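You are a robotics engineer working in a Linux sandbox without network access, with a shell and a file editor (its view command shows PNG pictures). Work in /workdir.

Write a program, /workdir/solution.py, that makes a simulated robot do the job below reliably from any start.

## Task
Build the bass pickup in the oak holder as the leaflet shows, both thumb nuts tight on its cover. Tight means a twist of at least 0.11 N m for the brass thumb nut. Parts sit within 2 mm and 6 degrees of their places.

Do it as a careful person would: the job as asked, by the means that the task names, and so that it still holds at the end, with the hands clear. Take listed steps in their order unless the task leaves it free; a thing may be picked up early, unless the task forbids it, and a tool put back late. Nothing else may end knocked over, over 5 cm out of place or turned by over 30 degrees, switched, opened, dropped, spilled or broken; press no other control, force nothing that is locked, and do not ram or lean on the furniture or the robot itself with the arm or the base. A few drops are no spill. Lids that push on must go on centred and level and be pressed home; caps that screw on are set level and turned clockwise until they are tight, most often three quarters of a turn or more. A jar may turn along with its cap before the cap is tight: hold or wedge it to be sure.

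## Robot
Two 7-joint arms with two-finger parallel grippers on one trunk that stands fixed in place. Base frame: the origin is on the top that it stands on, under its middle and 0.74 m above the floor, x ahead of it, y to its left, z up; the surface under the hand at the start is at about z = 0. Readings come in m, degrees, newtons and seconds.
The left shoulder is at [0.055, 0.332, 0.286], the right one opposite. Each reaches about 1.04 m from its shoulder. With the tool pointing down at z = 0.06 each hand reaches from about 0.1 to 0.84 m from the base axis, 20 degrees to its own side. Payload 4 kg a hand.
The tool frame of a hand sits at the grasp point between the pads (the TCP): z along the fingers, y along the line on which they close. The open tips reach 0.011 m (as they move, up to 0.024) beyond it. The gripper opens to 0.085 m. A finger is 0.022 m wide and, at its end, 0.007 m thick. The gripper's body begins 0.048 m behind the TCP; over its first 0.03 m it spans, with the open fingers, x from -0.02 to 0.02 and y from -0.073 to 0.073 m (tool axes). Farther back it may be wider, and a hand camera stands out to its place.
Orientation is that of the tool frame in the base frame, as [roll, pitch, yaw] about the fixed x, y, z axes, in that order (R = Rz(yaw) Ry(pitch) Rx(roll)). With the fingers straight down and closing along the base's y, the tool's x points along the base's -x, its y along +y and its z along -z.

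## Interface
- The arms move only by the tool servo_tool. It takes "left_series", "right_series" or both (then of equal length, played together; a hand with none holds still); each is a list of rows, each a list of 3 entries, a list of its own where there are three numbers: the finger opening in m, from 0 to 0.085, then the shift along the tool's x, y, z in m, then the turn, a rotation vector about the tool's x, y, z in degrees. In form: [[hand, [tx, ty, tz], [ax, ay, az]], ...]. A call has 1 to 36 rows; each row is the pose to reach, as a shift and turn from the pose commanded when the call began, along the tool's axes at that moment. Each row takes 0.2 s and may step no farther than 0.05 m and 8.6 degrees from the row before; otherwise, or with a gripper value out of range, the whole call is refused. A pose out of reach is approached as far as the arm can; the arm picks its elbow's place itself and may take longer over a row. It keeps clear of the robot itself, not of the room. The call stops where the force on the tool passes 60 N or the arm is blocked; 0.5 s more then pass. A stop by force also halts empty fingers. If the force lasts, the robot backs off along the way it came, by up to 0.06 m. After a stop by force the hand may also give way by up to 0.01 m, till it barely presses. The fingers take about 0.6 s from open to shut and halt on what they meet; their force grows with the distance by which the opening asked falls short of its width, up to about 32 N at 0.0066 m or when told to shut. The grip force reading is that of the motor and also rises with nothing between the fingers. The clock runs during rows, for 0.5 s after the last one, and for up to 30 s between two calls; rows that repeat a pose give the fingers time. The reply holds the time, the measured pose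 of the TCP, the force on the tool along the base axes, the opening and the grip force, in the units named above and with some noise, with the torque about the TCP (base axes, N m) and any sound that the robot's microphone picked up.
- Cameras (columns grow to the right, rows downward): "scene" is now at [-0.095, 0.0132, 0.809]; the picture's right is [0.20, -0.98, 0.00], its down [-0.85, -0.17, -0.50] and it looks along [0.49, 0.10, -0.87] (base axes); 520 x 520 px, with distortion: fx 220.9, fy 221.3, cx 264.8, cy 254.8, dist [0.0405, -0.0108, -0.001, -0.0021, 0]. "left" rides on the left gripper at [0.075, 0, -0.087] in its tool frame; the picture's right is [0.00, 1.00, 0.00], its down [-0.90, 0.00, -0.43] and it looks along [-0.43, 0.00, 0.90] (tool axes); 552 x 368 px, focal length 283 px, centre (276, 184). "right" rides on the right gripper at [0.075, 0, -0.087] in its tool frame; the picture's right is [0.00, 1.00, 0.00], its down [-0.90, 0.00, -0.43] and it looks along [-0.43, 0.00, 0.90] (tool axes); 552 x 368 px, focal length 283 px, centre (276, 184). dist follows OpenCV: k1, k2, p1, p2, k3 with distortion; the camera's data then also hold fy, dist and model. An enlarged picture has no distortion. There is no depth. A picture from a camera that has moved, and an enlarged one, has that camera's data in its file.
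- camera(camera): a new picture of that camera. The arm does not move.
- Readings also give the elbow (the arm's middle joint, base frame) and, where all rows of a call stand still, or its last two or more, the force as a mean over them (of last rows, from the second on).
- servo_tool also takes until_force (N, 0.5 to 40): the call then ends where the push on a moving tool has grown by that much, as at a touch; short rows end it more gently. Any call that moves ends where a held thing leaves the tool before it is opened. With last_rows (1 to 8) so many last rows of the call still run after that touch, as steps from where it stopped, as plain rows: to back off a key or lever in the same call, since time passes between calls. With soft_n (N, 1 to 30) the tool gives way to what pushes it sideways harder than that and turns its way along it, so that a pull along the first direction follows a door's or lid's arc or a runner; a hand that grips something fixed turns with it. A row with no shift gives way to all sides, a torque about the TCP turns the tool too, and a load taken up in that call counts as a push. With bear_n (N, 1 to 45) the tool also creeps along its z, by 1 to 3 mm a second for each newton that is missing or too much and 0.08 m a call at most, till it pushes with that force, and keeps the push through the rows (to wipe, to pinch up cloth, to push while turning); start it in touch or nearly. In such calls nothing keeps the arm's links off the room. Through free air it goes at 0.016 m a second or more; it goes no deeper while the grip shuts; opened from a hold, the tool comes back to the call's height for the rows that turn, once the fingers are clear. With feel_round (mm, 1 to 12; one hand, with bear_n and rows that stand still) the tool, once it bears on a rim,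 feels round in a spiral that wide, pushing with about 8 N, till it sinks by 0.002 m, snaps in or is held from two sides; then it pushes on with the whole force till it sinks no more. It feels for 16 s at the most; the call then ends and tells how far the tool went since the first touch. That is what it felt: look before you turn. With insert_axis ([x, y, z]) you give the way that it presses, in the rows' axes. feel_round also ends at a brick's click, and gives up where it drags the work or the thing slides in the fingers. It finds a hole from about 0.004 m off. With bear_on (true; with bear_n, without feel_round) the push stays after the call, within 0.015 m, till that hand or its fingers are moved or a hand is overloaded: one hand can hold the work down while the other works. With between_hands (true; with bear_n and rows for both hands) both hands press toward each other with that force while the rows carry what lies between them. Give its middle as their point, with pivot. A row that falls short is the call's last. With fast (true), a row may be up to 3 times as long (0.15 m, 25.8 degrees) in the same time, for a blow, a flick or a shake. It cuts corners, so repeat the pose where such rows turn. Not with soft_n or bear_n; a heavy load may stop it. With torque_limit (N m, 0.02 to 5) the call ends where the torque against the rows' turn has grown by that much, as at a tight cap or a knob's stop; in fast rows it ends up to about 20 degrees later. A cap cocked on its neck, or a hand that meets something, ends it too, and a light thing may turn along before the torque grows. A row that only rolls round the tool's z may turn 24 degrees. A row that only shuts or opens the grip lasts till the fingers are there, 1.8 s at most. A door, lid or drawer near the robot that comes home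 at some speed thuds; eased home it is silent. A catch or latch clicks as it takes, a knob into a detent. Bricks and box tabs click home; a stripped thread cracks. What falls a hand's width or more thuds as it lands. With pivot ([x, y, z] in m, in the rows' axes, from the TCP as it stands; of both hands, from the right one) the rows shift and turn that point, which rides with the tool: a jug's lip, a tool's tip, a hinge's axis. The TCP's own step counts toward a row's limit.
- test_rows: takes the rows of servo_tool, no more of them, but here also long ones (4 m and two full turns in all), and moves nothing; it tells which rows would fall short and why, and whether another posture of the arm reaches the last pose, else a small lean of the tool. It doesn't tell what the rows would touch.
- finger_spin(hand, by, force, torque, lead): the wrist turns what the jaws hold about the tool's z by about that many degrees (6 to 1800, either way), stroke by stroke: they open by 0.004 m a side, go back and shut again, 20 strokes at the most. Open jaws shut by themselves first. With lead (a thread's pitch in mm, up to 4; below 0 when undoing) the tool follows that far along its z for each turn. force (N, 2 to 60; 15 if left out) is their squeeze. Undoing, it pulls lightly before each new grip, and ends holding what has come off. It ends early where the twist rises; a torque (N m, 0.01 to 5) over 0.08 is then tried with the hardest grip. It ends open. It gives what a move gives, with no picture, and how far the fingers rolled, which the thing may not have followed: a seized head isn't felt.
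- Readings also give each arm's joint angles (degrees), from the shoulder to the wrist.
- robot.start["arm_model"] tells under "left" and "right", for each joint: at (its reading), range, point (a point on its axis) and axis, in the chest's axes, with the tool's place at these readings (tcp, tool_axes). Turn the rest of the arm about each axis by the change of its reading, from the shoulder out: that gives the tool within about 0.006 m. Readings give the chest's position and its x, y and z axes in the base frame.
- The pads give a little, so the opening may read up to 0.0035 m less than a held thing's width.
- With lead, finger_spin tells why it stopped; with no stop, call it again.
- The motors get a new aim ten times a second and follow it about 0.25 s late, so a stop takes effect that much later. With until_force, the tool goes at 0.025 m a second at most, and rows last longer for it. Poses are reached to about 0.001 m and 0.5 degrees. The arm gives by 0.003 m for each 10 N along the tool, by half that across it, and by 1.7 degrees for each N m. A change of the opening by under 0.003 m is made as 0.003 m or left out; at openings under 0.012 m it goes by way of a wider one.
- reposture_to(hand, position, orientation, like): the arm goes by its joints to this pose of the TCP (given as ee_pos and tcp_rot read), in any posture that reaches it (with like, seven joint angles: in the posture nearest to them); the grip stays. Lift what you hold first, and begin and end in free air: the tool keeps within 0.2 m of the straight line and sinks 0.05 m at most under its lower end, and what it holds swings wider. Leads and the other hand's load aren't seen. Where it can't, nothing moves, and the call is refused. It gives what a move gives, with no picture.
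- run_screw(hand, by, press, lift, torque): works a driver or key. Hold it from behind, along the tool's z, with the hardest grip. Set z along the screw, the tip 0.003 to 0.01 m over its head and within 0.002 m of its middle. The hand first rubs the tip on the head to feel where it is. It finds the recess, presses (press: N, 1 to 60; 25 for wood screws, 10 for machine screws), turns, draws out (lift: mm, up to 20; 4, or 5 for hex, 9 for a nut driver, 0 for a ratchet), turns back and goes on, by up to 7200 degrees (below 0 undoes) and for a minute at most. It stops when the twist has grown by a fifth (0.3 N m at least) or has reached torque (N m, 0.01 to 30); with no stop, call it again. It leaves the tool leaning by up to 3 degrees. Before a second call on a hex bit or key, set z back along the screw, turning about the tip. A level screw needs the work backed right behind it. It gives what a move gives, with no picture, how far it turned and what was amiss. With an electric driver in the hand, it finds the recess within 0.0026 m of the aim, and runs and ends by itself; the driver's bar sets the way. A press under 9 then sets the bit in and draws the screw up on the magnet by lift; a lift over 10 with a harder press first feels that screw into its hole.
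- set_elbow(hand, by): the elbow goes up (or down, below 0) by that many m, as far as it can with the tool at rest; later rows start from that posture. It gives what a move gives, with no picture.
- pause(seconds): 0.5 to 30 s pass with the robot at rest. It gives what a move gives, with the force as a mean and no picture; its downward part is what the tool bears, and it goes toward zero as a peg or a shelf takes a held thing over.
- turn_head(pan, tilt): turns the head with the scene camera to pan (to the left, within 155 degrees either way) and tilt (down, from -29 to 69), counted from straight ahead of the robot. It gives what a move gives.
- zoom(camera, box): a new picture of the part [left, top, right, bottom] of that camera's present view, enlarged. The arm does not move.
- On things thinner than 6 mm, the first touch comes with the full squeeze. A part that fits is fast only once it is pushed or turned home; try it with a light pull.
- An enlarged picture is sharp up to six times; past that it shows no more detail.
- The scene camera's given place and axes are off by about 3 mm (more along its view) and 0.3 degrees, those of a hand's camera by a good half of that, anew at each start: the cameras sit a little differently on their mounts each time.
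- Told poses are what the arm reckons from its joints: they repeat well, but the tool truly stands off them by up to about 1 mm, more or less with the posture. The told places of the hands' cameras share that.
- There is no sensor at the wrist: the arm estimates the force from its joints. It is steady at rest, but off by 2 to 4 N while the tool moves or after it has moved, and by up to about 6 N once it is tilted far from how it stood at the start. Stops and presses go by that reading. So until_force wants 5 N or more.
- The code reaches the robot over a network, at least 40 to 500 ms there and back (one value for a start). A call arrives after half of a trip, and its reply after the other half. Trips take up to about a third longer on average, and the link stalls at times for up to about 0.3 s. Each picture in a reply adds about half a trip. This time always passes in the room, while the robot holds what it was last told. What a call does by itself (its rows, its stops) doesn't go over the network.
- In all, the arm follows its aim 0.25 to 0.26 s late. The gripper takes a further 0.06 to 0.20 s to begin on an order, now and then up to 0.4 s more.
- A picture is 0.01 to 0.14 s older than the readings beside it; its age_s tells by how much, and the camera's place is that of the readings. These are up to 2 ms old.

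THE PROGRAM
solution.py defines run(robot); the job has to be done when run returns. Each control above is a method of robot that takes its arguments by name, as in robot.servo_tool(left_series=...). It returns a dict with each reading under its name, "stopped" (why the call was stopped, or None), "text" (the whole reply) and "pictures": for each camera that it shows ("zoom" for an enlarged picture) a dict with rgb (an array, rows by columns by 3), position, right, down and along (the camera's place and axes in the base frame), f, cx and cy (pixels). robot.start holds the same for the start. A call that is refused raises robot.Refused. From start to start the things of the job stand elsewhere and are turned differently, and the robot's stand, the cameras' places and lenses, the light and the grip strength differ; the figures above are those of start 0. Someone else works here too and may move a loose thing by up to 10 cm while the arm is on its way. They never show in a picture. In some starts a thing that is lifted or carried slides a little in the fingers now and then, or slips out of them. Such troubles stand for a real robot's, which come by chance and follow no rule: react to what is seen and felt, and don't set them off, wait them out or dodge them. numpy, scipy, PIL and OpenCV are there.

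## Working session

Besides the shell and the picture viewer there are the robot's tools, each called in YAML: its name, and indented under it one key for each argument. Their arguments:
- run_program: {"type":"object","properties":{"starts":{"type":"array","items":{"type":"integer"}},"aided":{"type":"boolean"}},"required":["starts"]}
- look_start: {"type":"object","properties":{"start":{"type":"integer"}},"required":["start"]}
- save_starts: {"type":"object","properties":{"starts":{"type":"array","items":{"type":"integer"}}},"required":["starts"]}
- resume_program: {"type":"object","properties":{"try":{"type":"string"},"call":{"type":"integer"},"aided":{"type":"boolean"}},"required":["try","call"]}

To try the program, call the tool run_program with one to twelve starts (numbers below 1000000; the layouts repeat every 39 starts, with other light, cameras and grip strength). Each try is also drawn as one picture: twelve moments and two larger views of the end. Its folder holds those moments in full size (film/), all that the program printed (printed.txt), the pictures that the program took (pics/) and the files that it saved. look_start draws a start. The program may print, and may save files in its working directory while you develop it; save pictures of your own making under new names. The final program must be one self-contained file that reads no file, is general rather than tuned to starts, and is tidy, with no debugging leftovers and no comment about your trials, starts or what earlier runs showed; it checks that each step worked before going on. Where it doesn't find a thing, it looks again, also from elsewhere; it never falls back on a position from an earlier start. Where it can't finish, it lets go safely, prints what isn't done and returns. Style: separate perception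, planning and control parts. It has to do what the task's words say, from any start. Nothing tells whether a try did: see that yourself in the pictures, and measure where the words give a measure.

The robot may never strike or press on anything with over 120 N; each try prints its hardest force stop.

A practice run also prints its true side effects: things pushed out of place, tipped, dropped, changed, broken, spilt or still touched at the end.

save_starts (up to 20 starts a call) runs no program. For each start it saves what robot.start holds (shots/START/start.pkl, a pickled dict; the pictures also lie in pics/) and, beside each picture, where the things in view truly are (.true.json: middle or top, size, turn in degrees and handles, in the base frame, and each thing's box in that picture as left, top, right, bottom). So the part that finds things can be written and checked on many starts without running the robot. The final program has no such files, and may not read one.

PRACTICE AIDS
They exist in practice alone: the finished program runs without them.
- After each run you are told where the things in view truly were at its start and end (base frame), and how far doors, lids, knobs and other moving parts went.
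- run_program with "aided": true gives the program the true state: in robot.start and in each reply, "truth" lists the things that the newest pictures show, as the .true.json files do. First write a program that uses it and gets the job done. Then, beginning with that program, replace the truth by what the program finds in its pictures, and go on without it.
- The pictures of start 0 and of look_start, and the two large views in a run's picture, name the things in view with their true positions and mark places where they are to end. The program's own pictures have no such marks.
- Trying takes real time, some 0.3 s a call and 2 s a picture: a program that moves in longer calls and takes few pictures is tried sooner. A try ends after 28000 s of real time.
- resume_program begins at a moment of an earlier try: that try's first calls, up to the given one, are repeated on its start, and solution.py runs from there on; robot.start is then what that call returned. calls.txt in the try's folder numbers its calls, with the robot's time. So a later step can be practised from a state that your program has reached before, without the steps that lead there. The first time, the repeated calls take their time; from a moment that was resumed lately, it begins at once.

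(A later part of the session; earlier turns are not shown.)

```bash
cd /workdir; cat src/30_perception.py
```

```text
# ======================================================================================
# Perception: pictures, and the fitting of drawings to their edges
# ======================================================================================

SIGHT_STEPS = np.geomspace(0.8, 80, 12)  # distances from an edge at which its line of sight is tested
WINDOW, TEXEL = 15.0, 0.75  # half the width and the grain of the window in which a pole's shading is judged


def camera_pose(picture):
    pose = shift(*np.multiply(picture['position'], 1000))
    pose[:3, :3] = Rotation.from_matrix(np.transpose([picture[axis] for axis in ('right', 'down', 'along')])).as_matrix()
    return pose


def blurred(image, sigma):
    return cv2.GaussianBlur(image.astype('f4'), (0, 0), sigma)


def sample(image, uv):
    """The image at pixel places (rows, columns, 2); zero outside it."""
    return cv2.remap(image, (uv - 0.5).astype('f4'), None, cv2.INTER_LINEAR)


class View:
    """A picture without distortion, its camera, its edges and the mask of what may be used of it."""

    def __init__(self, picture, pose):
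        self.pose, self.eye = pose, pose[:3, 3]
        self.focal, self.centre = picture['f'], np.array([picture['cx'], picture['cy']])
        self.rgb = picture['rgb']
        light = blurred((self.rgb.astype('f4') / 255) ** 2.2, 1.0)  # in linear light, blur does not shift an edge
        smooth = np.dstack([light.mean(2), 1.8 * (light[..., 0] - light[..., 2])])
        dx, dy = cv2.Sobel(smooth, -1, 1, 0), cv2.Sobel(smooth, -1, 0, 1)
        # Edges as vectors at twice their angle, so that it does not matter which side is the darker one.
        self.tensor = blurred(np.dstack([(dx * dx - dy * dy).sum(2), 2 * (dx * dy).sum(2)]), 0.7)
        energy, glow = norm(self.tensor), blurred(smooth[..., 0] + 0.01, 3) ** 1.4
        self.grain = 5 * glow * np.percentile(energy / glow, 40) + 1e-9
        crest = np.maximum(energy - blurred(energy, 3), 0)  # leaves out the soft edges of shadows
        self.field = unit(self.tensor) * (crest / (energy + self.grain))[..., None]
        self.usable = np.pad(np.ones(np.subtract(self.rgb.shape[:2], 6), 'u1'), 3)

    @cached_property
    def tints(self):
        """Brightness, warmth and redness of each pixel, as logarithms of their ratios to the bench's."""
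        red, green, blue = cv2.split(np.log(blurred(self.rgb, 1.2) + 10))
        tints = np.dstack([green, red - blue, red - green])
        grey = tints[::3, ::3][(abs(red - blue - 0.07) + (green < np.median(green) - 0.5))[::3, ::3] < 0.2]
        return tints - np.median(grey, 0) if len(grey) else tints

    def project(self, points):
        local = (points - self.eye) @ self.pose[:3, :3]
        return self.centre + self.focal * local[..., :2] / np.maximum(local[..., 2:], 1)

    def rays(self, uv):
        return unit(np.insert((uv - self.centre) / self.focal, 2, 1, axis=-1) @ self.pose[:3, :3].T)

    def on_level(self, uv, z):
        """Where the rays through these pixels reach a height."""
        rays = self.rays(uv)
        return self.eye + rays * (z - self.eye[2]) / np.minimum(rays[..., 2:], -0.05)

    def scale(self, point):
        """Pixels to the millimetre near a point."""
        return self.focal / max((point - self.eye) @ self.pose[:3, 2], 30)

    def bench_scale(self):
        return self.scale(self.on_level(np.array(self.usable.shape[::-1]) / 2, 10))

    def shows(self, points):
        return sample(self.usable, self.project(points)[None])[0] > 0 if len(points) else np.zeros(0, bool)

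    def mask_balls(self, centres, radii):
        rows, columns = self.usable.shape
        rays = self.rays(np.stack(np.meshgrid(np.arange(2, columns, 4), np.arange(2, rows, 4)), -1))
        tangents = ((centres - self.eye) ** 2).sum(1) - radii ** 2
        outside = tangents > 400
        free = (rays @ (centres[outside] - self.eye).T < np.sqrt(tangents[outside])).all(-1)
        self.usable &= cv2.resize(free.astype('u1'), (columns, rows))

    def beside(self, solids):
        """The mask of the pixels that these solids leave free."""
        free = np.ones_like(self.usable)
        for solid in solids:
            outline = cv2.convexHull(self.project(solid.corners()).clip(-2e4, 2e4).astype('i4'))
            cv2.fillConvexPoly(free, outline, 0)
            cv2.polylines(free, [outline], True, 0, 5)
        return free

    def mask_edges(self, thing, blockers=()):
        """Leaves out the edges that this thing accounts for, but not those of others that lie across it."""
        edges = self.edges(thing.shape, thing.pose, blockers)
        if len(edges):
            reach = 1 + 0.5 * self.scale(thing.middle)
            edges = edges[self.crossings(*self.trace(thing.pose, edges), reach)[1].max(1) > 0.5]
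        ends = self.project(apply(thing.pose, edges[:, :1] + np.array([[-1.7], [1.7]]) * edges[:, 1:]))
        cv2.polylines(self.usable, list(ends.astype('i4')), False, 0, int(3 + self.scale(thing.middle)))

    def edges(self, shape, pose, blockers=()):
        """The edge samples of a shape, in its own frame, that are neither hidden nor seen end on."""
        back = inverse(pose)
        eye = apply(back, self.eye)
        edges = shape.edges(eye)
        sight = unit(eye - edges[:, 0])
        path = edges[:, 0] + SIGHT_STEPS[:, None, None] * sight
        clear = distances(path, shape.solids + [solid.moved(back) for solid in blockers]).min((0, 2)) > -0.15
        return edges[clear & (abs((sight * edges[:, 1]).sum(1)) < 0.95)]

    def trace(self, pose, edges):
        """Pixels of edge samples, their normals in the picture, and these at twice the angle."""
        uv = self.project(apply(pose, edges[:, 0]))
        x, y = unit(self.project(apply(pose, edges[:, 0] + 0.1 * edges[:, 1])) - uv).T
        return uv, np.c_[y, -x], np.c_[y * y - x * x, -2 * x * y]

    def crossings(self, uv, normals, doubled, reach):
        """Offsets and strengths of the picture's edges that run alongside the samples."""
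        steps = about(reach + 1.5, 0.75)
        places = uv[:, None] + steps[:, None] * normals[:, None]
        tensor = sample(self.tensor, places)
        along = np.maximum((tensor * doubled[:, None]).sum(-1), 0)
        before, at, after = (np.sqrt(along[:, k:len(steps) - 2 + k]) for k in range(3))
        offsets = steps[1:-1] + 0.375 * (before - after) / np.minimum(before - 2 * at + after, -1e-9)
        peak = (at > before) & (at >= after) & (sample(self.usable, places[:, 1:-1]) > 0)
        return np.where(peak, offsets, 0), peak * (along / (norm(tensor) + sample(self.grain, uv[:, None]) + 1e-9))[:, 1:-1]


def scan(view, shape, poses, shifts, step, blockers=()):
    """Tries each pose at each shift, a step apart, and gives the one that best suits the picture's edges."""
    blur = max(0.7, 0.45 * step * view.scale(poses[0][:3, 3]))
    span = view.project(Thing(shape, poses[0]).middle + shifts)
    margin = 0.7 * (shape.length + shape.height) * view.scale(poses[0][:3, 3]) + 3 * blur
    (left, top), (right, bottom) = np.clip([span.min(0) - margin, span.max(0) + margin], 0, None).astype(int)
    window = np.s_[top:bottom, left:right]
    if not view.usable[window].any():
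        return poses[len(poses) // 2]
    field = blurred(view.field[window] * view.usable[window][..., None], blur)
    scores = np.zeros((len(poses), len(shifts)))
    for score, pose in zip(scores, poses):
        edges = view.edges(shape, pose, blockers)
        edges = edges[(middles(min(len(edges), 90)) * len(edges)).astype(int)]
        if len(edges):
            doubled = view.trace(pose, edges)[2]
            places = view.project(apply(pose, edges[:, 0]) + shifts[:, None]) - (left, top)
            weights = (((1 + doubled @ doubled.T) / 2) ** 4).sum(1) ** -0.6  # edges in a rare direction count more
            score[:] = np.einsum('ijk,jk,j->i', sample(field, places), doubled, weights) / weights.sum()
    which, where = np.unravel_index(scores.argmax(), scores.shape)
    return shift(*shifts[where]) @ poses[which]


def all_round(matches, doubled):
    """The mean match of some edges, marked down if those that run in one direction match badly."""
    angles = np.radians(np.arange(0, 360, 45))
    alike = ((1 + doubled @ [np.cos(angles), np.sin(angles)]) / 2) ** 4
    worst = ((matches @ alike + 0.5 * matches.mean()) / (alike.sum(0) + 0.5)).min()
    return np.sqrt(worst * matches.mean())


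def fit(view, shape, pose, spread, reach, blockers=(), least=0.6):
    """The thing moved onto the picture's edges that lie within reach. The spread tells how far it may be
    off, as shifts along and turns about its own axes; its support suffers if under the least share of it shows."""
    scale = view.scale(pose[:3, 3])
    fine, noise = max(0.7, 0.2 * scale), max(1.0, 0.3 * scale)
    prior = np.diag(1 / np.maximum(spread, 1e-3) ** 2)
    twist, unhidden = np.zeros(6), view.edges(shape, pose, blockers)
    for wide in np.geomspace(max(reach * scale, 3 * fine), 3 * fine, 3):
        now = pose @ twisted(twist)
        edges = unhidden[view.shows(apply(now, unhidden[:, 0]))]
        if len(edges) < 12:
            return Thing(shape, pose, 0.0)
        uv, normals, doubled = view.trace(now, edges)
        offsets, strengths = view.crossings(uv, normals, doubled, wide)
        slopes = np.transpose([((view.project(apply(pose @ twisted(twist + nudge), edges[:, 0])) - uv) * normals).sum(1)
                               for nudge in 0.1 * np.eye(6)]) / 0.1
        step = np.zeros(6)
        for width in np.geomspace(wide / 2, max(wide / 5, fine), 5):
            match = strengths * np.exp(-0.5 * ((offsets - (slopes @ step)[:, None]) / width) ** 2)
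            weights = match / (match.sum(1, keepdims=True) + 0.3) / noise ** 2
            step = np.linalg.solve(slopes.T * weights.sum(1) @ slopes + prior,
                                   slopes.T @ (weights * offsets).sum(1) - prior @ twist)
        twist += step
    shown = min(1, len(edges) / (least * len(unhidden)))
    return Thing(shape, pose @ twisted(twist), shown * all_round(match.max(1), doubled) / shape.crispness)



def shadings(axis, blur):
    """Patterns of brightness in a window round a pole, whose axis has its z along the line of sight: the window's
    weights, orthonormal patterns of the surroundings and of the pole, and bands along the thirds of its side."""
    axis = axis * (1 if axis[2] < 0 else -1)
    spots = (about(WINDOW, TEXEL) + 1j * about(WINDOW, TEXEL)[:, None]) * np.exp(-1j * np.arctan2(axis[1], axis[0]))
    along, across = spots.real, spots.imag
    radius, half = POLE.width / 2, (POLE.height / 2 - 0.3) * np.hypot(*axis[:2])
    bulge = -axis[2] * np.sqrt(np.maximum(radius ** 2 - across ** 2, 0))
    body = np.clip(0.5 + np.array([radius - abs(across), half + bulge - abs(along)]) / TEXEL, 0, 1).prod(0)
    end = body * np.clip(0.5 + (along - half + bulge) / TEXEL, 0, 1)
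    stripes = [np.maximum(0, 1 - abs(across - middle) / 1.2) for middle in np.linspace(-6.6, 6.6, 12)]
    ground = [shade * slope for shade in (1, blurred(body, 3.5 / TEXEL)) for slope in (1 + 0 * along, along, across)]
    own = [(body - end) * pattern for pattern in stripes[2:-2] + [along]] + [end, end * along]
    patterns = np.dstack(ground + [blurred(np.dstack(stripes[2:-2] + own), blur / TEXEL)])
    roots = np.sqrt(np.clip(3 - ndimage.distance_transform_edt(body < 0.5) * TEXEL / 2, 0, 1)).reshape(-1, 1)
    basis = roots * np.linalg.qr(roots * patterns.reshape(len(roots), -1))[0]
    thirds = [abs(along - axis[2] * 0.8 * radius - k * 0.55 * half) < 0.2 * half + 0.8 for k in (-1, 0, 1)]
    bands = np.transpose([(third * stripe).ravel() for third in thirds for stripe in stripes])
    return [part.astype('f4') for part in (roots[:, 0] ** 2, *np.hsplit(basis, [-len(own)]), bands / bands.sum(0))]


def gleam(view, pole, reach, turns):
    """Measures a pole on its side, whose outline is faint, by its shading: a light ridge from end to end.
    Its support is the share of the contrast round it that this explains."""
    ray = unit(pole.middle - view.eye)
    right = unit(np.cross(view.pose[:3, 1], ray))
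    frame = np.array([right, np.cross(ray, right), ray])
    steps, size = about(WINDOW + reach, TEXEL), len(about(WINDOW, TEXEL))
    patch = sample(view.tints[..., 0], view.project(pole.middle + np.dstack(np.meshgrid(steps, steps)) @ frame[:2]))
    windows = np.lib.stride_tricks.sliding_window_view((patch - np.median(patch)).clip(-0.45, 0.8), (size, size))
    count, windows = len(windows), windows.reshape(-1, size * size)
    squares, supports = windows ** 2 + 0.025 ** 2, []
    for angle in turns:
        weights, ground, own, bands = shadings(frame @ pole.tipped(z=angle)[:3, 2], max(0.65, 1.4 / view.scale(pole.middle)))
        left, middle, right = np.split((windows @ bands).reshape(-1, 3, 12), [3, 9], 2)
        ridge = (middle.max(2) - np.maximum(left.min(2), right.min(2))).min(1)
        contrast = norm(windows @ own) + 1e-6
        share = contrast ** 2 / (squares @ weights - norm(windows @ ground) ** 2)
        supports.append(share * np.clip(0.4 * ridge * np.sqrt(weights.sum()) / contrast, 0, 1))
    which, row, column = np.unravel_index(np.argmax(supports), (len(turns), count, count))
    middle = pole.middle + TEXEL * (np.array([column, row]) - count // 2) @ frame[:2]
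    pose = shift(*view.on_level(view.project(middle), pole.middle[2]) - pole.middle) @ pole.tipped(z=turns[which])
    return Thing(POLE, pose, np.max(supports) * view.shows(middle[None])[0])
```

```bash
cd /workdir; cat src/31_finding.py
```

```text
# ======================================================================================
# Perception: finding things, and keeping track of the bench
# ======================================================================================

# Least and greatest brightness, warmth (red over blue) and redness (red over green), against the bench.
TINTS = {HOLDER: ((-1.2, 0.35, 0.14), (0.3, 0.9, 0.36)),
         PLATE: ((-1.7, 0.25, 0.2), (0.3, 1.2, 0.8)),
         COVER: ((-3.0, -0.2, -0.1), (-0.3, 0.1, 0.08)),
         COIL: ((-0.6, 0.1, -0.02), (0.9, 0.42, 0.14)),
         MAGNET: ((-1.5, -0.3, -0.1), (0.1, -0.03, 0.04)),
         NUT: ((-1.2, 0.72, 0.08), (0.8, 1.8, 0.33)),
         POLE: ((-0.75, -0.25, -0.12), (2.5, 0.25, 0.12))}
SURE = 0.42  # the support from which a thing counts as seen
PLAIN = 0.6  # the support from which no other explanation is sought


def attitudes(shape):
    """The ways in which a thing rests on a level surface, the usual one first."""
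    on_side = shift(z=shape.width / 2) @ (turn(y=90) if shape.round else turn(x=90)) @ shift(z=-shape.height / 2)
    return [np.eye(4)] if shape in (HOLDER, PLATE) else [np.eye(4), on_side]


def tinted(view, shape):
    return cv2.inRange(view.tints, *TINTS[shape]) // 255


def coloured(view, shape, points):
    """Whether the picture has the shape's colour at half of these points."""
    return sample(tinted(view, shape).astype('f4'), view.project(points)[None]).mean() >= 0.5


def top_spots(thing):
    """Points on the top of a thing."""
    shape = thing.shape
    return apply(thing.pose, grid(SIDES, SIDES, [1]) * [0.22 * shape.length, 0.22 * shape.width, shape.height])


def settle(view, thing, reach, turning=0.0, blockers=()):
    """Measures a thing whose place is known to within a reach and a turn."""
    seen = [gleam(view, thing, reach, about(turning, 3))] if thing.shape is POLE and thing.lean > 45 else []
    if not seen or thing.bottom > 1:
        step = max(0.8, reach / 8)
        poses = [thing.tipped(z=angle) for angle in about(turning, np.degrees(3 * step / max(thing.shape.length, 20)))]
        pose = scan(view, thing.shape, poses, grid(about(reach, step), about(reach, step)), step, blockers)
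        upright = abs(pose[2, :3]) > 0.7
        spread = np.r_[np.where(upright, 0.2, 5), 5 * upright]
        seen.append(fit(view, thing.shape, pose, spread.clip(2) if thing.askew else spread, 1.5 * step, blockers))
    return max(seen, key=lambda thing: thing.support)


def unsettle(view, thing):
    """Measures a thing that may lean on others, starting from a level pose that looks roughly alike."""
    across = thing.pose[:3, 2 if thing.on_edge else 1]
    along = np.cross(across, (0, 0, 1))
    pitches, rolls = (about(36, 12), about(36, 12)) if thing.shape.round else (about(30, 6), about(30, 15))
    poses = [thing.tipped(*pitch * across + roll * along) for pitch in pitches for roll in rolls]
    pose = scan(view, thing.shape, poses, grid(about(6, 1.5), about(6, 1.5)), 1.5)
    depth = 1.5 if thing.shape.round else 6
    for reach in (3, 1.5):
        thing = fit(view, thing.shape, pose, [depth, depth, depth, 8, 6, 4], reach)
        pose = thing.pose
    return thing


def levels(view, pixel, rise, solids):
    """The heights of the surfaces on which a thing whose middle shows near this pixel could rest."""
    solids = [solid for solid in solids if min(solid.half[:2]) > 3] + [layer(0)]
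    tops = np.array([solid.corners()[:, 2].max() for solid in solids])
    places = np.array([view.on_level(pixel, top + rise) for top in tops])
    borne = distances(places - [0, 0, rise], solids).diagonal() < 3
    tops = np.sort(tops[borne & (distances(places, solids).min(-1) > -3)])
    return tops[np.diff(tops, append=FAR) > 2]


def laid(view, shape, attitude, level, pixels):
    """The shape in an attitude and at a level, moved and turned to where it best suits a patch of pixels."""
    start = Thing(shape, attitude)
    step = np.clip(shape.length / 25, 1.0, 4.0)
    spin = 6 if not shape.round else 12 if start.lean else 180
    angles = range(0, 360 if shape is COVER and start.lean else 180, spin)
    places = view.on_level(pixels, level + start.middle[2])
    places = np.unique((places / step).round(), axis=0) * step * [1, 1, 0]
    poses = [shift(*places.mean(0)[:2], level) @ turn(z=angle) @ attitude for angle in angles]
    rough = [gleam(view, Thing(shape, poses[0]), 9, angles)] if shape is POLE and start.lean else []
    if not rough or level > 1:
        rough.append(Thing(shape, scan(view, shape, poses, places - places.mean(0), step)))
    seen = [settle(view, thing, step * (1.5 if shape.round else 2), spin % 180 / 2) for thing in rough]
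    return max(seen, key=lambda thing: thing.support)


def separation(thing, others):
    """The least distance between a thing and others; it is below zero where they cut into each other."""
    if not others:
        return FAR
    shape, solids = thing.shape, solids_of(others)
    core = min(shape.width, shape.height) / 2 if shape.round else 0
    least = min(distances(thing.outline(), solids).min(), distances(thing.middle, solids).min() - core)
    if shape is COVER:  # it is hollow
        return least
    return min(least, distances(np.vstack([other.outline() for other in others]), thing.solids).min())


def possible(thing, others):
    """Whether a thing is clear of the bench top and of all that is as large, and so as sure, as itself."""
    larger = [other for other in others if other.shape.length >= thing.shape.length]
    return min(separation(thing, larger), thing.bottom) > (-6 if thing.askew else -3)


def credit(view, thing, others):
    """The support of a thing, less for an unlikely way of resting; none for a wrong colour or an impossible place."""
    shape = thing.shape
    if shape.round:
        spots = [thing.middle + 0.3 * shape.width * grid(SIDES, SIDES, SIDES)]
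        spots += [top_spots(thing)] if thing.lean < 3 else []
        ground = distances([*thing.middle[:2], thing.bottom - 1], solids_of(others) + [layer(0)]).min()
        if not all(coloured(view, shape, points) for points in spots) or ground > 1 and not thing.askew:
            return 0.0
    if not possible(thing, others):
        return 0.0
    propped = thing.askew or thing.bottom > 2
    return thing.support - 0.06 * (thing.lean > 3) - propped * (0.05 if separation(thing, others) < 3 else 0.3)


def explain(view, shape, pixels, others, thorough):
    """The most credible thing of a shape at a patch of pixels, and its credit."""
    def best(things):
        return max([(thing, credit(view, thing, others)) for thing in things], key=lambda pair: pair[1], default=(None, 0))

    def heights(attitude):
        return levels(view, pixels.mean(0), Thing(shape, attitude).middle[2], solids_of(others))

    if shape.round:
        plain = [laid(view, shape, attitude, level, pixels) for attitude in attitudes(shape) for level in heights(attitude)]
    else:
        plain = [laid(view, shape, np.eye(4), 0, pixels)]
    if not thorough or best(plain)[1] > PLAIN:
        return best(plain)
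    if shape.round:
        starts = [thing for thing in plain if thing.bottom > 10 and thing.support > 0.28]
        starts = sorted(starts, key=lambda thing: -thing.support)[:3]
    else:
        plain += [laid(view, shape, attitude, level, pixels) for attitude in attitudes(shape)[1:] for level in heights(attitude)]
        starts = [laid(view, shape, np.eye(4), level, pixels) for level in (8, 20, 32, 44)] + plain[1:]
    return best(plain + [unsettle(view, thing) for thing in starts])


def patches(view, shape, free):
    """Patches of pixels that have the colour and roughly the size of the shape, the plainest first."""
    scale = view.bench_scale()
    alike = tinted(view, shape) * view.usable
    for _ in range(KIT.get(shape, 1) + 8):
        likeness = blurred(alike * free, 0.22 * min(shape.width, 30) * scale)
        if likeness.max() < 0.5:
            return
        labels, _ = ndimage.label(likeness > 0.3)
        patch = labels == labels.flat[likeness.argmax()]
        before = free.sum()
        if 0.25 < patch.sum() / scale ** 2 / (shape.length * shape.width) < 15:
            yield np.argwhere(patch)[:, ::-1] + 0.5
        if free.sum() == before:
            alike[patch] = 0


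def blobs(view, shape, free):
    """Discs of pixels round small spots that are lighter or darker than all round them, the plainest first.
    A steel part mirrors the bench; it shows only by its top, its gleam or its shadow."""
    scale = view.bench_scale()
    smooth = blurred(view.tints[..., 0], 3.2 * scale)
    xx, yy, xy = (cv2.Sobel(smooth, -1, *orders) for orders in ((2, 0), (0, 2), (1, 1)))
    marked = (abs(xx + yy) - np.hypot(xx - yy, 2 * xy)) * (3.2 * scale) ** 2 / 8
    peaks = (marked == ndimage.maximum_filter(marked, int(10 * scale))) & (marked > 0.008) & (tinted(view, shape) > 0)
    unexplained = blurred(norm(view.field) * view.usable, 4 * scale)
    disc = grid(about(9 * scale, 0.7 * scale), about(9 * scale, 0.7 * scale))[:, :2]
    disc = disc[norm(disc) < 9 * scale]
    for row, column in sorted(np.argwhere(peaks & (unexplained > 0.02)), key=lambda at: -marked[at[0], at[1]])[:60]:
        if free[row, column]:
            yield disc + (column + 0.5, row + 0.5)


def find(view, shape, within, known=(), thorough=False):
    """Things of one shape besides the known ones: likely parts of the picture are tried against its edges.
    A thorough search also allows for things that lean on others."""
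    free = view.beside(solids_of(thing for thing in known if thing.shape is shape))
    found = []
    for pixels in (blobs if shape is POLE else patches)(view, shape, free):
        if within(view.on_level(pixels, shape.height / 2)).mean() > 0.5:
            thing, worth = explain(view, shape, pixels, [*known, *found], thorough)
            if worth > SURE and within(thing.middle[None])[0]:
                found.append(thing)
                view.mask_edges(thing)
                free &= view.beside(thing.solids)
    return found


def locate_camera(view, gap):
    """The true place of a hand's camera in the tool frame, from a view of its fingers in that frame."""
    pads = Shape('rubber', finger_pads(gap, 1.5))
    pose = scan(view, pads, [np.eye(4)], grid(about(6, 0.75), about(6, 0.75), about(7.5, 0.75)), 0.75)
    seen = fit(view, pads, pose, [3, 3, 3, 0.03, 0.03, 0.1], 0.8)
    return inverse(seen.pose) @ view.pose, seen.support


def measure_held(view, tool, held):
    """The held thing in the tool frame, measured afresh; it may have slid or tipped between the pads."""
    spread = [3, 0.5, 0.7, 0.4, 2, 0.4]
    seen = fit(view, held.shape, tool @ held.pose, spread, 1.5)
    if seen.support < SURE:
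        poses = [held.moved(tool).tipped(*angle * tool[:3, 1]) for angle in about(32, 4)]
        slides = grid(about(9, 0.75), zs=about(4, 2)) @ tool[:3, :3].T
        slid = fit(view, held.shape, scan(view, held.shape, poses, slides, 0.75), [3, 0.5, 2, 0.4, 3, 0.4], 1.5)
        seen = slid if slid.support > seen.support + 0.08 else seen
    return seen.moved(inverse(tool))


class Bench:
    """What is known of the work place, of the loose parts and of the pickup so far."""

    def __init__(self, holder):
        self.anchor = levelled(holder.pose) @ turn(z=180 * (heading(holder.pose) < 0))  # it is screwed down here
        self.frame = self.anchor  # where it seems to be from the hand's present place
        self.seats = leaflet_steps()
        self.pole_block = Thing(POLE_BLOCK, self.axes @ POLE_BLOCK_PLACE)
        self.leaflet = Thing(LEAFLET, self.axes @ LEAFLET_PLACE)
        self.loose = []
        self.failures = []  # the places at which a part could not be taken
        self.cells = apply(self.axes, grid(np.arange(-320, 300, 20), np.arange(-360, 360, 20), [8]))
        self.doubt = self.within(self.cells) * 1.0  # how likely each cell is to hold a part that is not known

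    @property
    def axes(self):
        """The frame of the work place: at the holder, x away from the robot and y to its left."""
        return self.anchor @ turn(z=-90)

    @property
    def built(self):
        return [Thing(seat.shape, self.frame @ seat.pose) for seat in self.seats if seat.pose is not None]

    @property
    def things(self):
        return self.built + [self.pole_block] + self.loose

    @property
    def fixtures(self):
        """The tall things that the arms must keep away from."""
        around = [solid.moved(self.axes) for solid in WALLS + NEXT_PLACE]
        return around + [LEAFLET_STAND.moved(self.leaflet.pose)] + HEAD_POST + ROOM

    @property
    def strays(self):
        """The loose parts that lie on or over the holder."""
        over = block((-86, 86), (-34, 34), (15, FAR)).moved(self.frame)
        return [thing for thing in self.loose if distances(thing.outline(), [over]).min() < 0 and self.troubles(thing) < 6]

    def troubles(self, thing):
        return sum(norm(place - thing.middle) < 12 for place in self.failures)

    def target(self, seat):
        return self.frame @ seat.host.pose @ seat.place

    def within(self, points):
        """Which points lie over the part of the bench where parts can be."""
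        points = points * [1, 1, 0] + [0, 0, 3]
        inside = distances(points, [WORK_AREA.moved(self.axes)])[:, 0] < 0
        return inside & (distances(points, self.fixtures).min(1) > -8) & (distances(points, ARM_FEET).min(1) > 2)

    def follow(self):
        """Anchors the holder where it was last measured, and moves all that the head saw along with it."""
        move = shift(*(self.frame - self.anchor)[:2, 3])
        self.anchor = levelled(self.frame)
        self.cells = apply(move, self.cells)
        for thing in [self.pole_block, self.leaflet] + self.loose:
            thing.pose = move @ thing.pose

    def suspect(self, point):
        """A part has gone from here."""
        self.doubt += 3 * self.within(self.cells) * np.exp(-norm((self.cells - point)[:, :2]) / 70)

    def likeliest(self):
        """The place at which a look is most likely to turn up a part that is not known."""
        nearness = np.exp(-(norm(self.cells[:, None] - self.cells) / 80) ** 2)
        best = (nearness @ self.doubt).argmax()
        self.doubt *= 1 - 0.7 * nearness[best]
        return self.cells[best]

    def observe(self, view):
        """Brings the loose parts up to date with a view."""
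        view.usable &= view.beside([LEAFLET_STAND.moved(self.leaflet.pose)] + POST_FOOT)
        self.doubt[view.shows(self.cells)] *= 0.15
        expected = [thing for thing in self.loose if view.shows(thing.corners(3)).all()]
        pickup = joined(self.built, self.frame)
        known, blockers = self.built + [self.pole_block], solids_of(self.strays)
        for thing in (pickup, self.pole_block):
            seen = settle(view, thing, 5, 0, blockers) if view.shows(thing.outline()).any() else thing
            view.mask_edges(seen if seen.support > 0.15 else thing, blockers)
        view.usable &= view.beside([screw.moved(self.frame) for screw in SCREWS])
        for shape, count in KIT.items():
            if sum(thing.shape is shape for thing in known) < count:
                known += self.observe_shape(view, shape, known, expected)

    def observe_shape(self, view, shape, known, expected):
        """Updates the loose parts of one shape, and gives them."""
        before = [thing for thing in self.loose if thing.shape is shape]
        elsewhere = [thing for thing in before if thing not in expected]
        thorough = len(elsewhere) + sum(thing.shape is shape for thing in known) < KIT[shape]
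        later = [thing for thing in self.loose if thing not in known and thing.shape is not shape]
        again = {thing: settle(view, thing, 6, 4 if not shape.round else 15 if thing.lean > 45 else 0)
                 for thing in before if view.shows(thing.outline()).any()}
        fresh = find(view, shape, self.within, known + later, thorough)
        for thing in before:
            seen, rival = again.get(thing), self.counterpart(thing, fresh)
            if rival:
                fresh.remove(rival)
                if not seen or rival.support > seen.support + (0.12 if abs(rival.lean - thing.lean) > 45 else -0.05):
                    seen = rival
            if seen and seen is not rival:
                view.mask_edges(seen if seen.support > 0.15 else thing)
            if seen and seen.support > (0.8 * SURE if thing in expected else thing.support) and possible(seen, known):
                thing.pose, thing.support = seen.pose, seen.support
            elif thing in expected or not possible(thing, known):
                self.loose.remove(thing)
                self.suspect(thing.middle)
        self.loose += fresh
        return [thing for thing in self.loose if thing.shape is shape]

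    @staticmethod
    def counterpart(thing, others):
        near = [other for other in others if other.shape is thing.shape
                and norm(other.middle - thing.middle) < max(9, 0.6 * thing.shape.width)]
        return min(near, key=lambda other: norm(other.middle - thing.middle), default=None)

    def register(self, view, blockers=(), reach=4.0):
        """Measures the pickup from where the hand is now, which takes up the arm's own error there."""
        pickup = joined(self.built, self.frame).shape
        rough = settle(view, Thing(pickup, self.anchor), reach, reach / 5, blockers)
        seen = fit(view, pickup, rough.pose, [2, 2, 1, 0.05, 0.05, 0.5], 1.0, blockers, least=0.15)
        if seen.support > 0.3:
            self.frame = seen.pose
        return seen.support > 0.3

    def remeasure(self, view, seat):
        """Measures where a seated part lies within its play."""
        others = solids_of(Thing(other.shape, self.frame @ other.pose)
                           for other in self.seats if other.pose is not None and other is not seat)
        seen = fit(view, seat.shape, self.target(seat), [0.3, 0.3, 0, 0, 0, 0.2], 1.0, others, least=0.3)
        if seen.support > 0.25:
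            seat.pose = inverse(self.frame) @ seen.pose

    def inspect(self, view, seat):
        """The part at a seat, measured with freedom to sit high or askew, and whether it shows where it should."""
        shape, expected, blockers = seat.shape, Thing(seat.shape, self.target(seat)), solids_of(self.built)
        for thing in self.built if shape.round else ():
            view.mask_edges(thing, expected.solids)
        pose = scan(view, shape, [expected.pose], grid(zs=np.arange(-4, seat.entry + 2, 0.5)), 1.0, blockers)
        if shape.round:
            seen = fit(view, shape, pose, [0.3, 0.3, 3, 0.5, 0.5, 0], 1.0, blockers, least=0.4)
            seen.support *= coloured(view, shape, top_spots(seen))
            return seen, seen.support > 0.3 and -3 < seen.middle[2] - expected.middle[2] < 1.6
        seen = fit(view, shape, pose, [1.5, 1.5, 1, 1, 2, 1.5], 2.0, blockers, least=0.4)
        home = fit(view, shape, expected.pose, [0.4, 0.4, 0.3, 0.2, 0.2, 0.3], 0.8, blockers, least=0.4)
        seen = home if home.support > 0.92 * seen.support else seen
        seen.support *= shape is PLATE or not coloured(view, PLATE, top_spots(seen))
        errors = (view.project(seen.corners()) - view.project(expected.corners())) / view.scale(expected.middle)
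        upward = unit(view.project(expected.middle + [0, 0, 1]) - view.project(expected.middle))
        return seen, seen.support > 0.3 and abs(errors @ upward).max() < 1.6 and norm(errors).max() < 3

    def accept(self, view, seat):
        seat.pose = seat.host.pose @ seat.place
        self.remeasure(view, seat)
```

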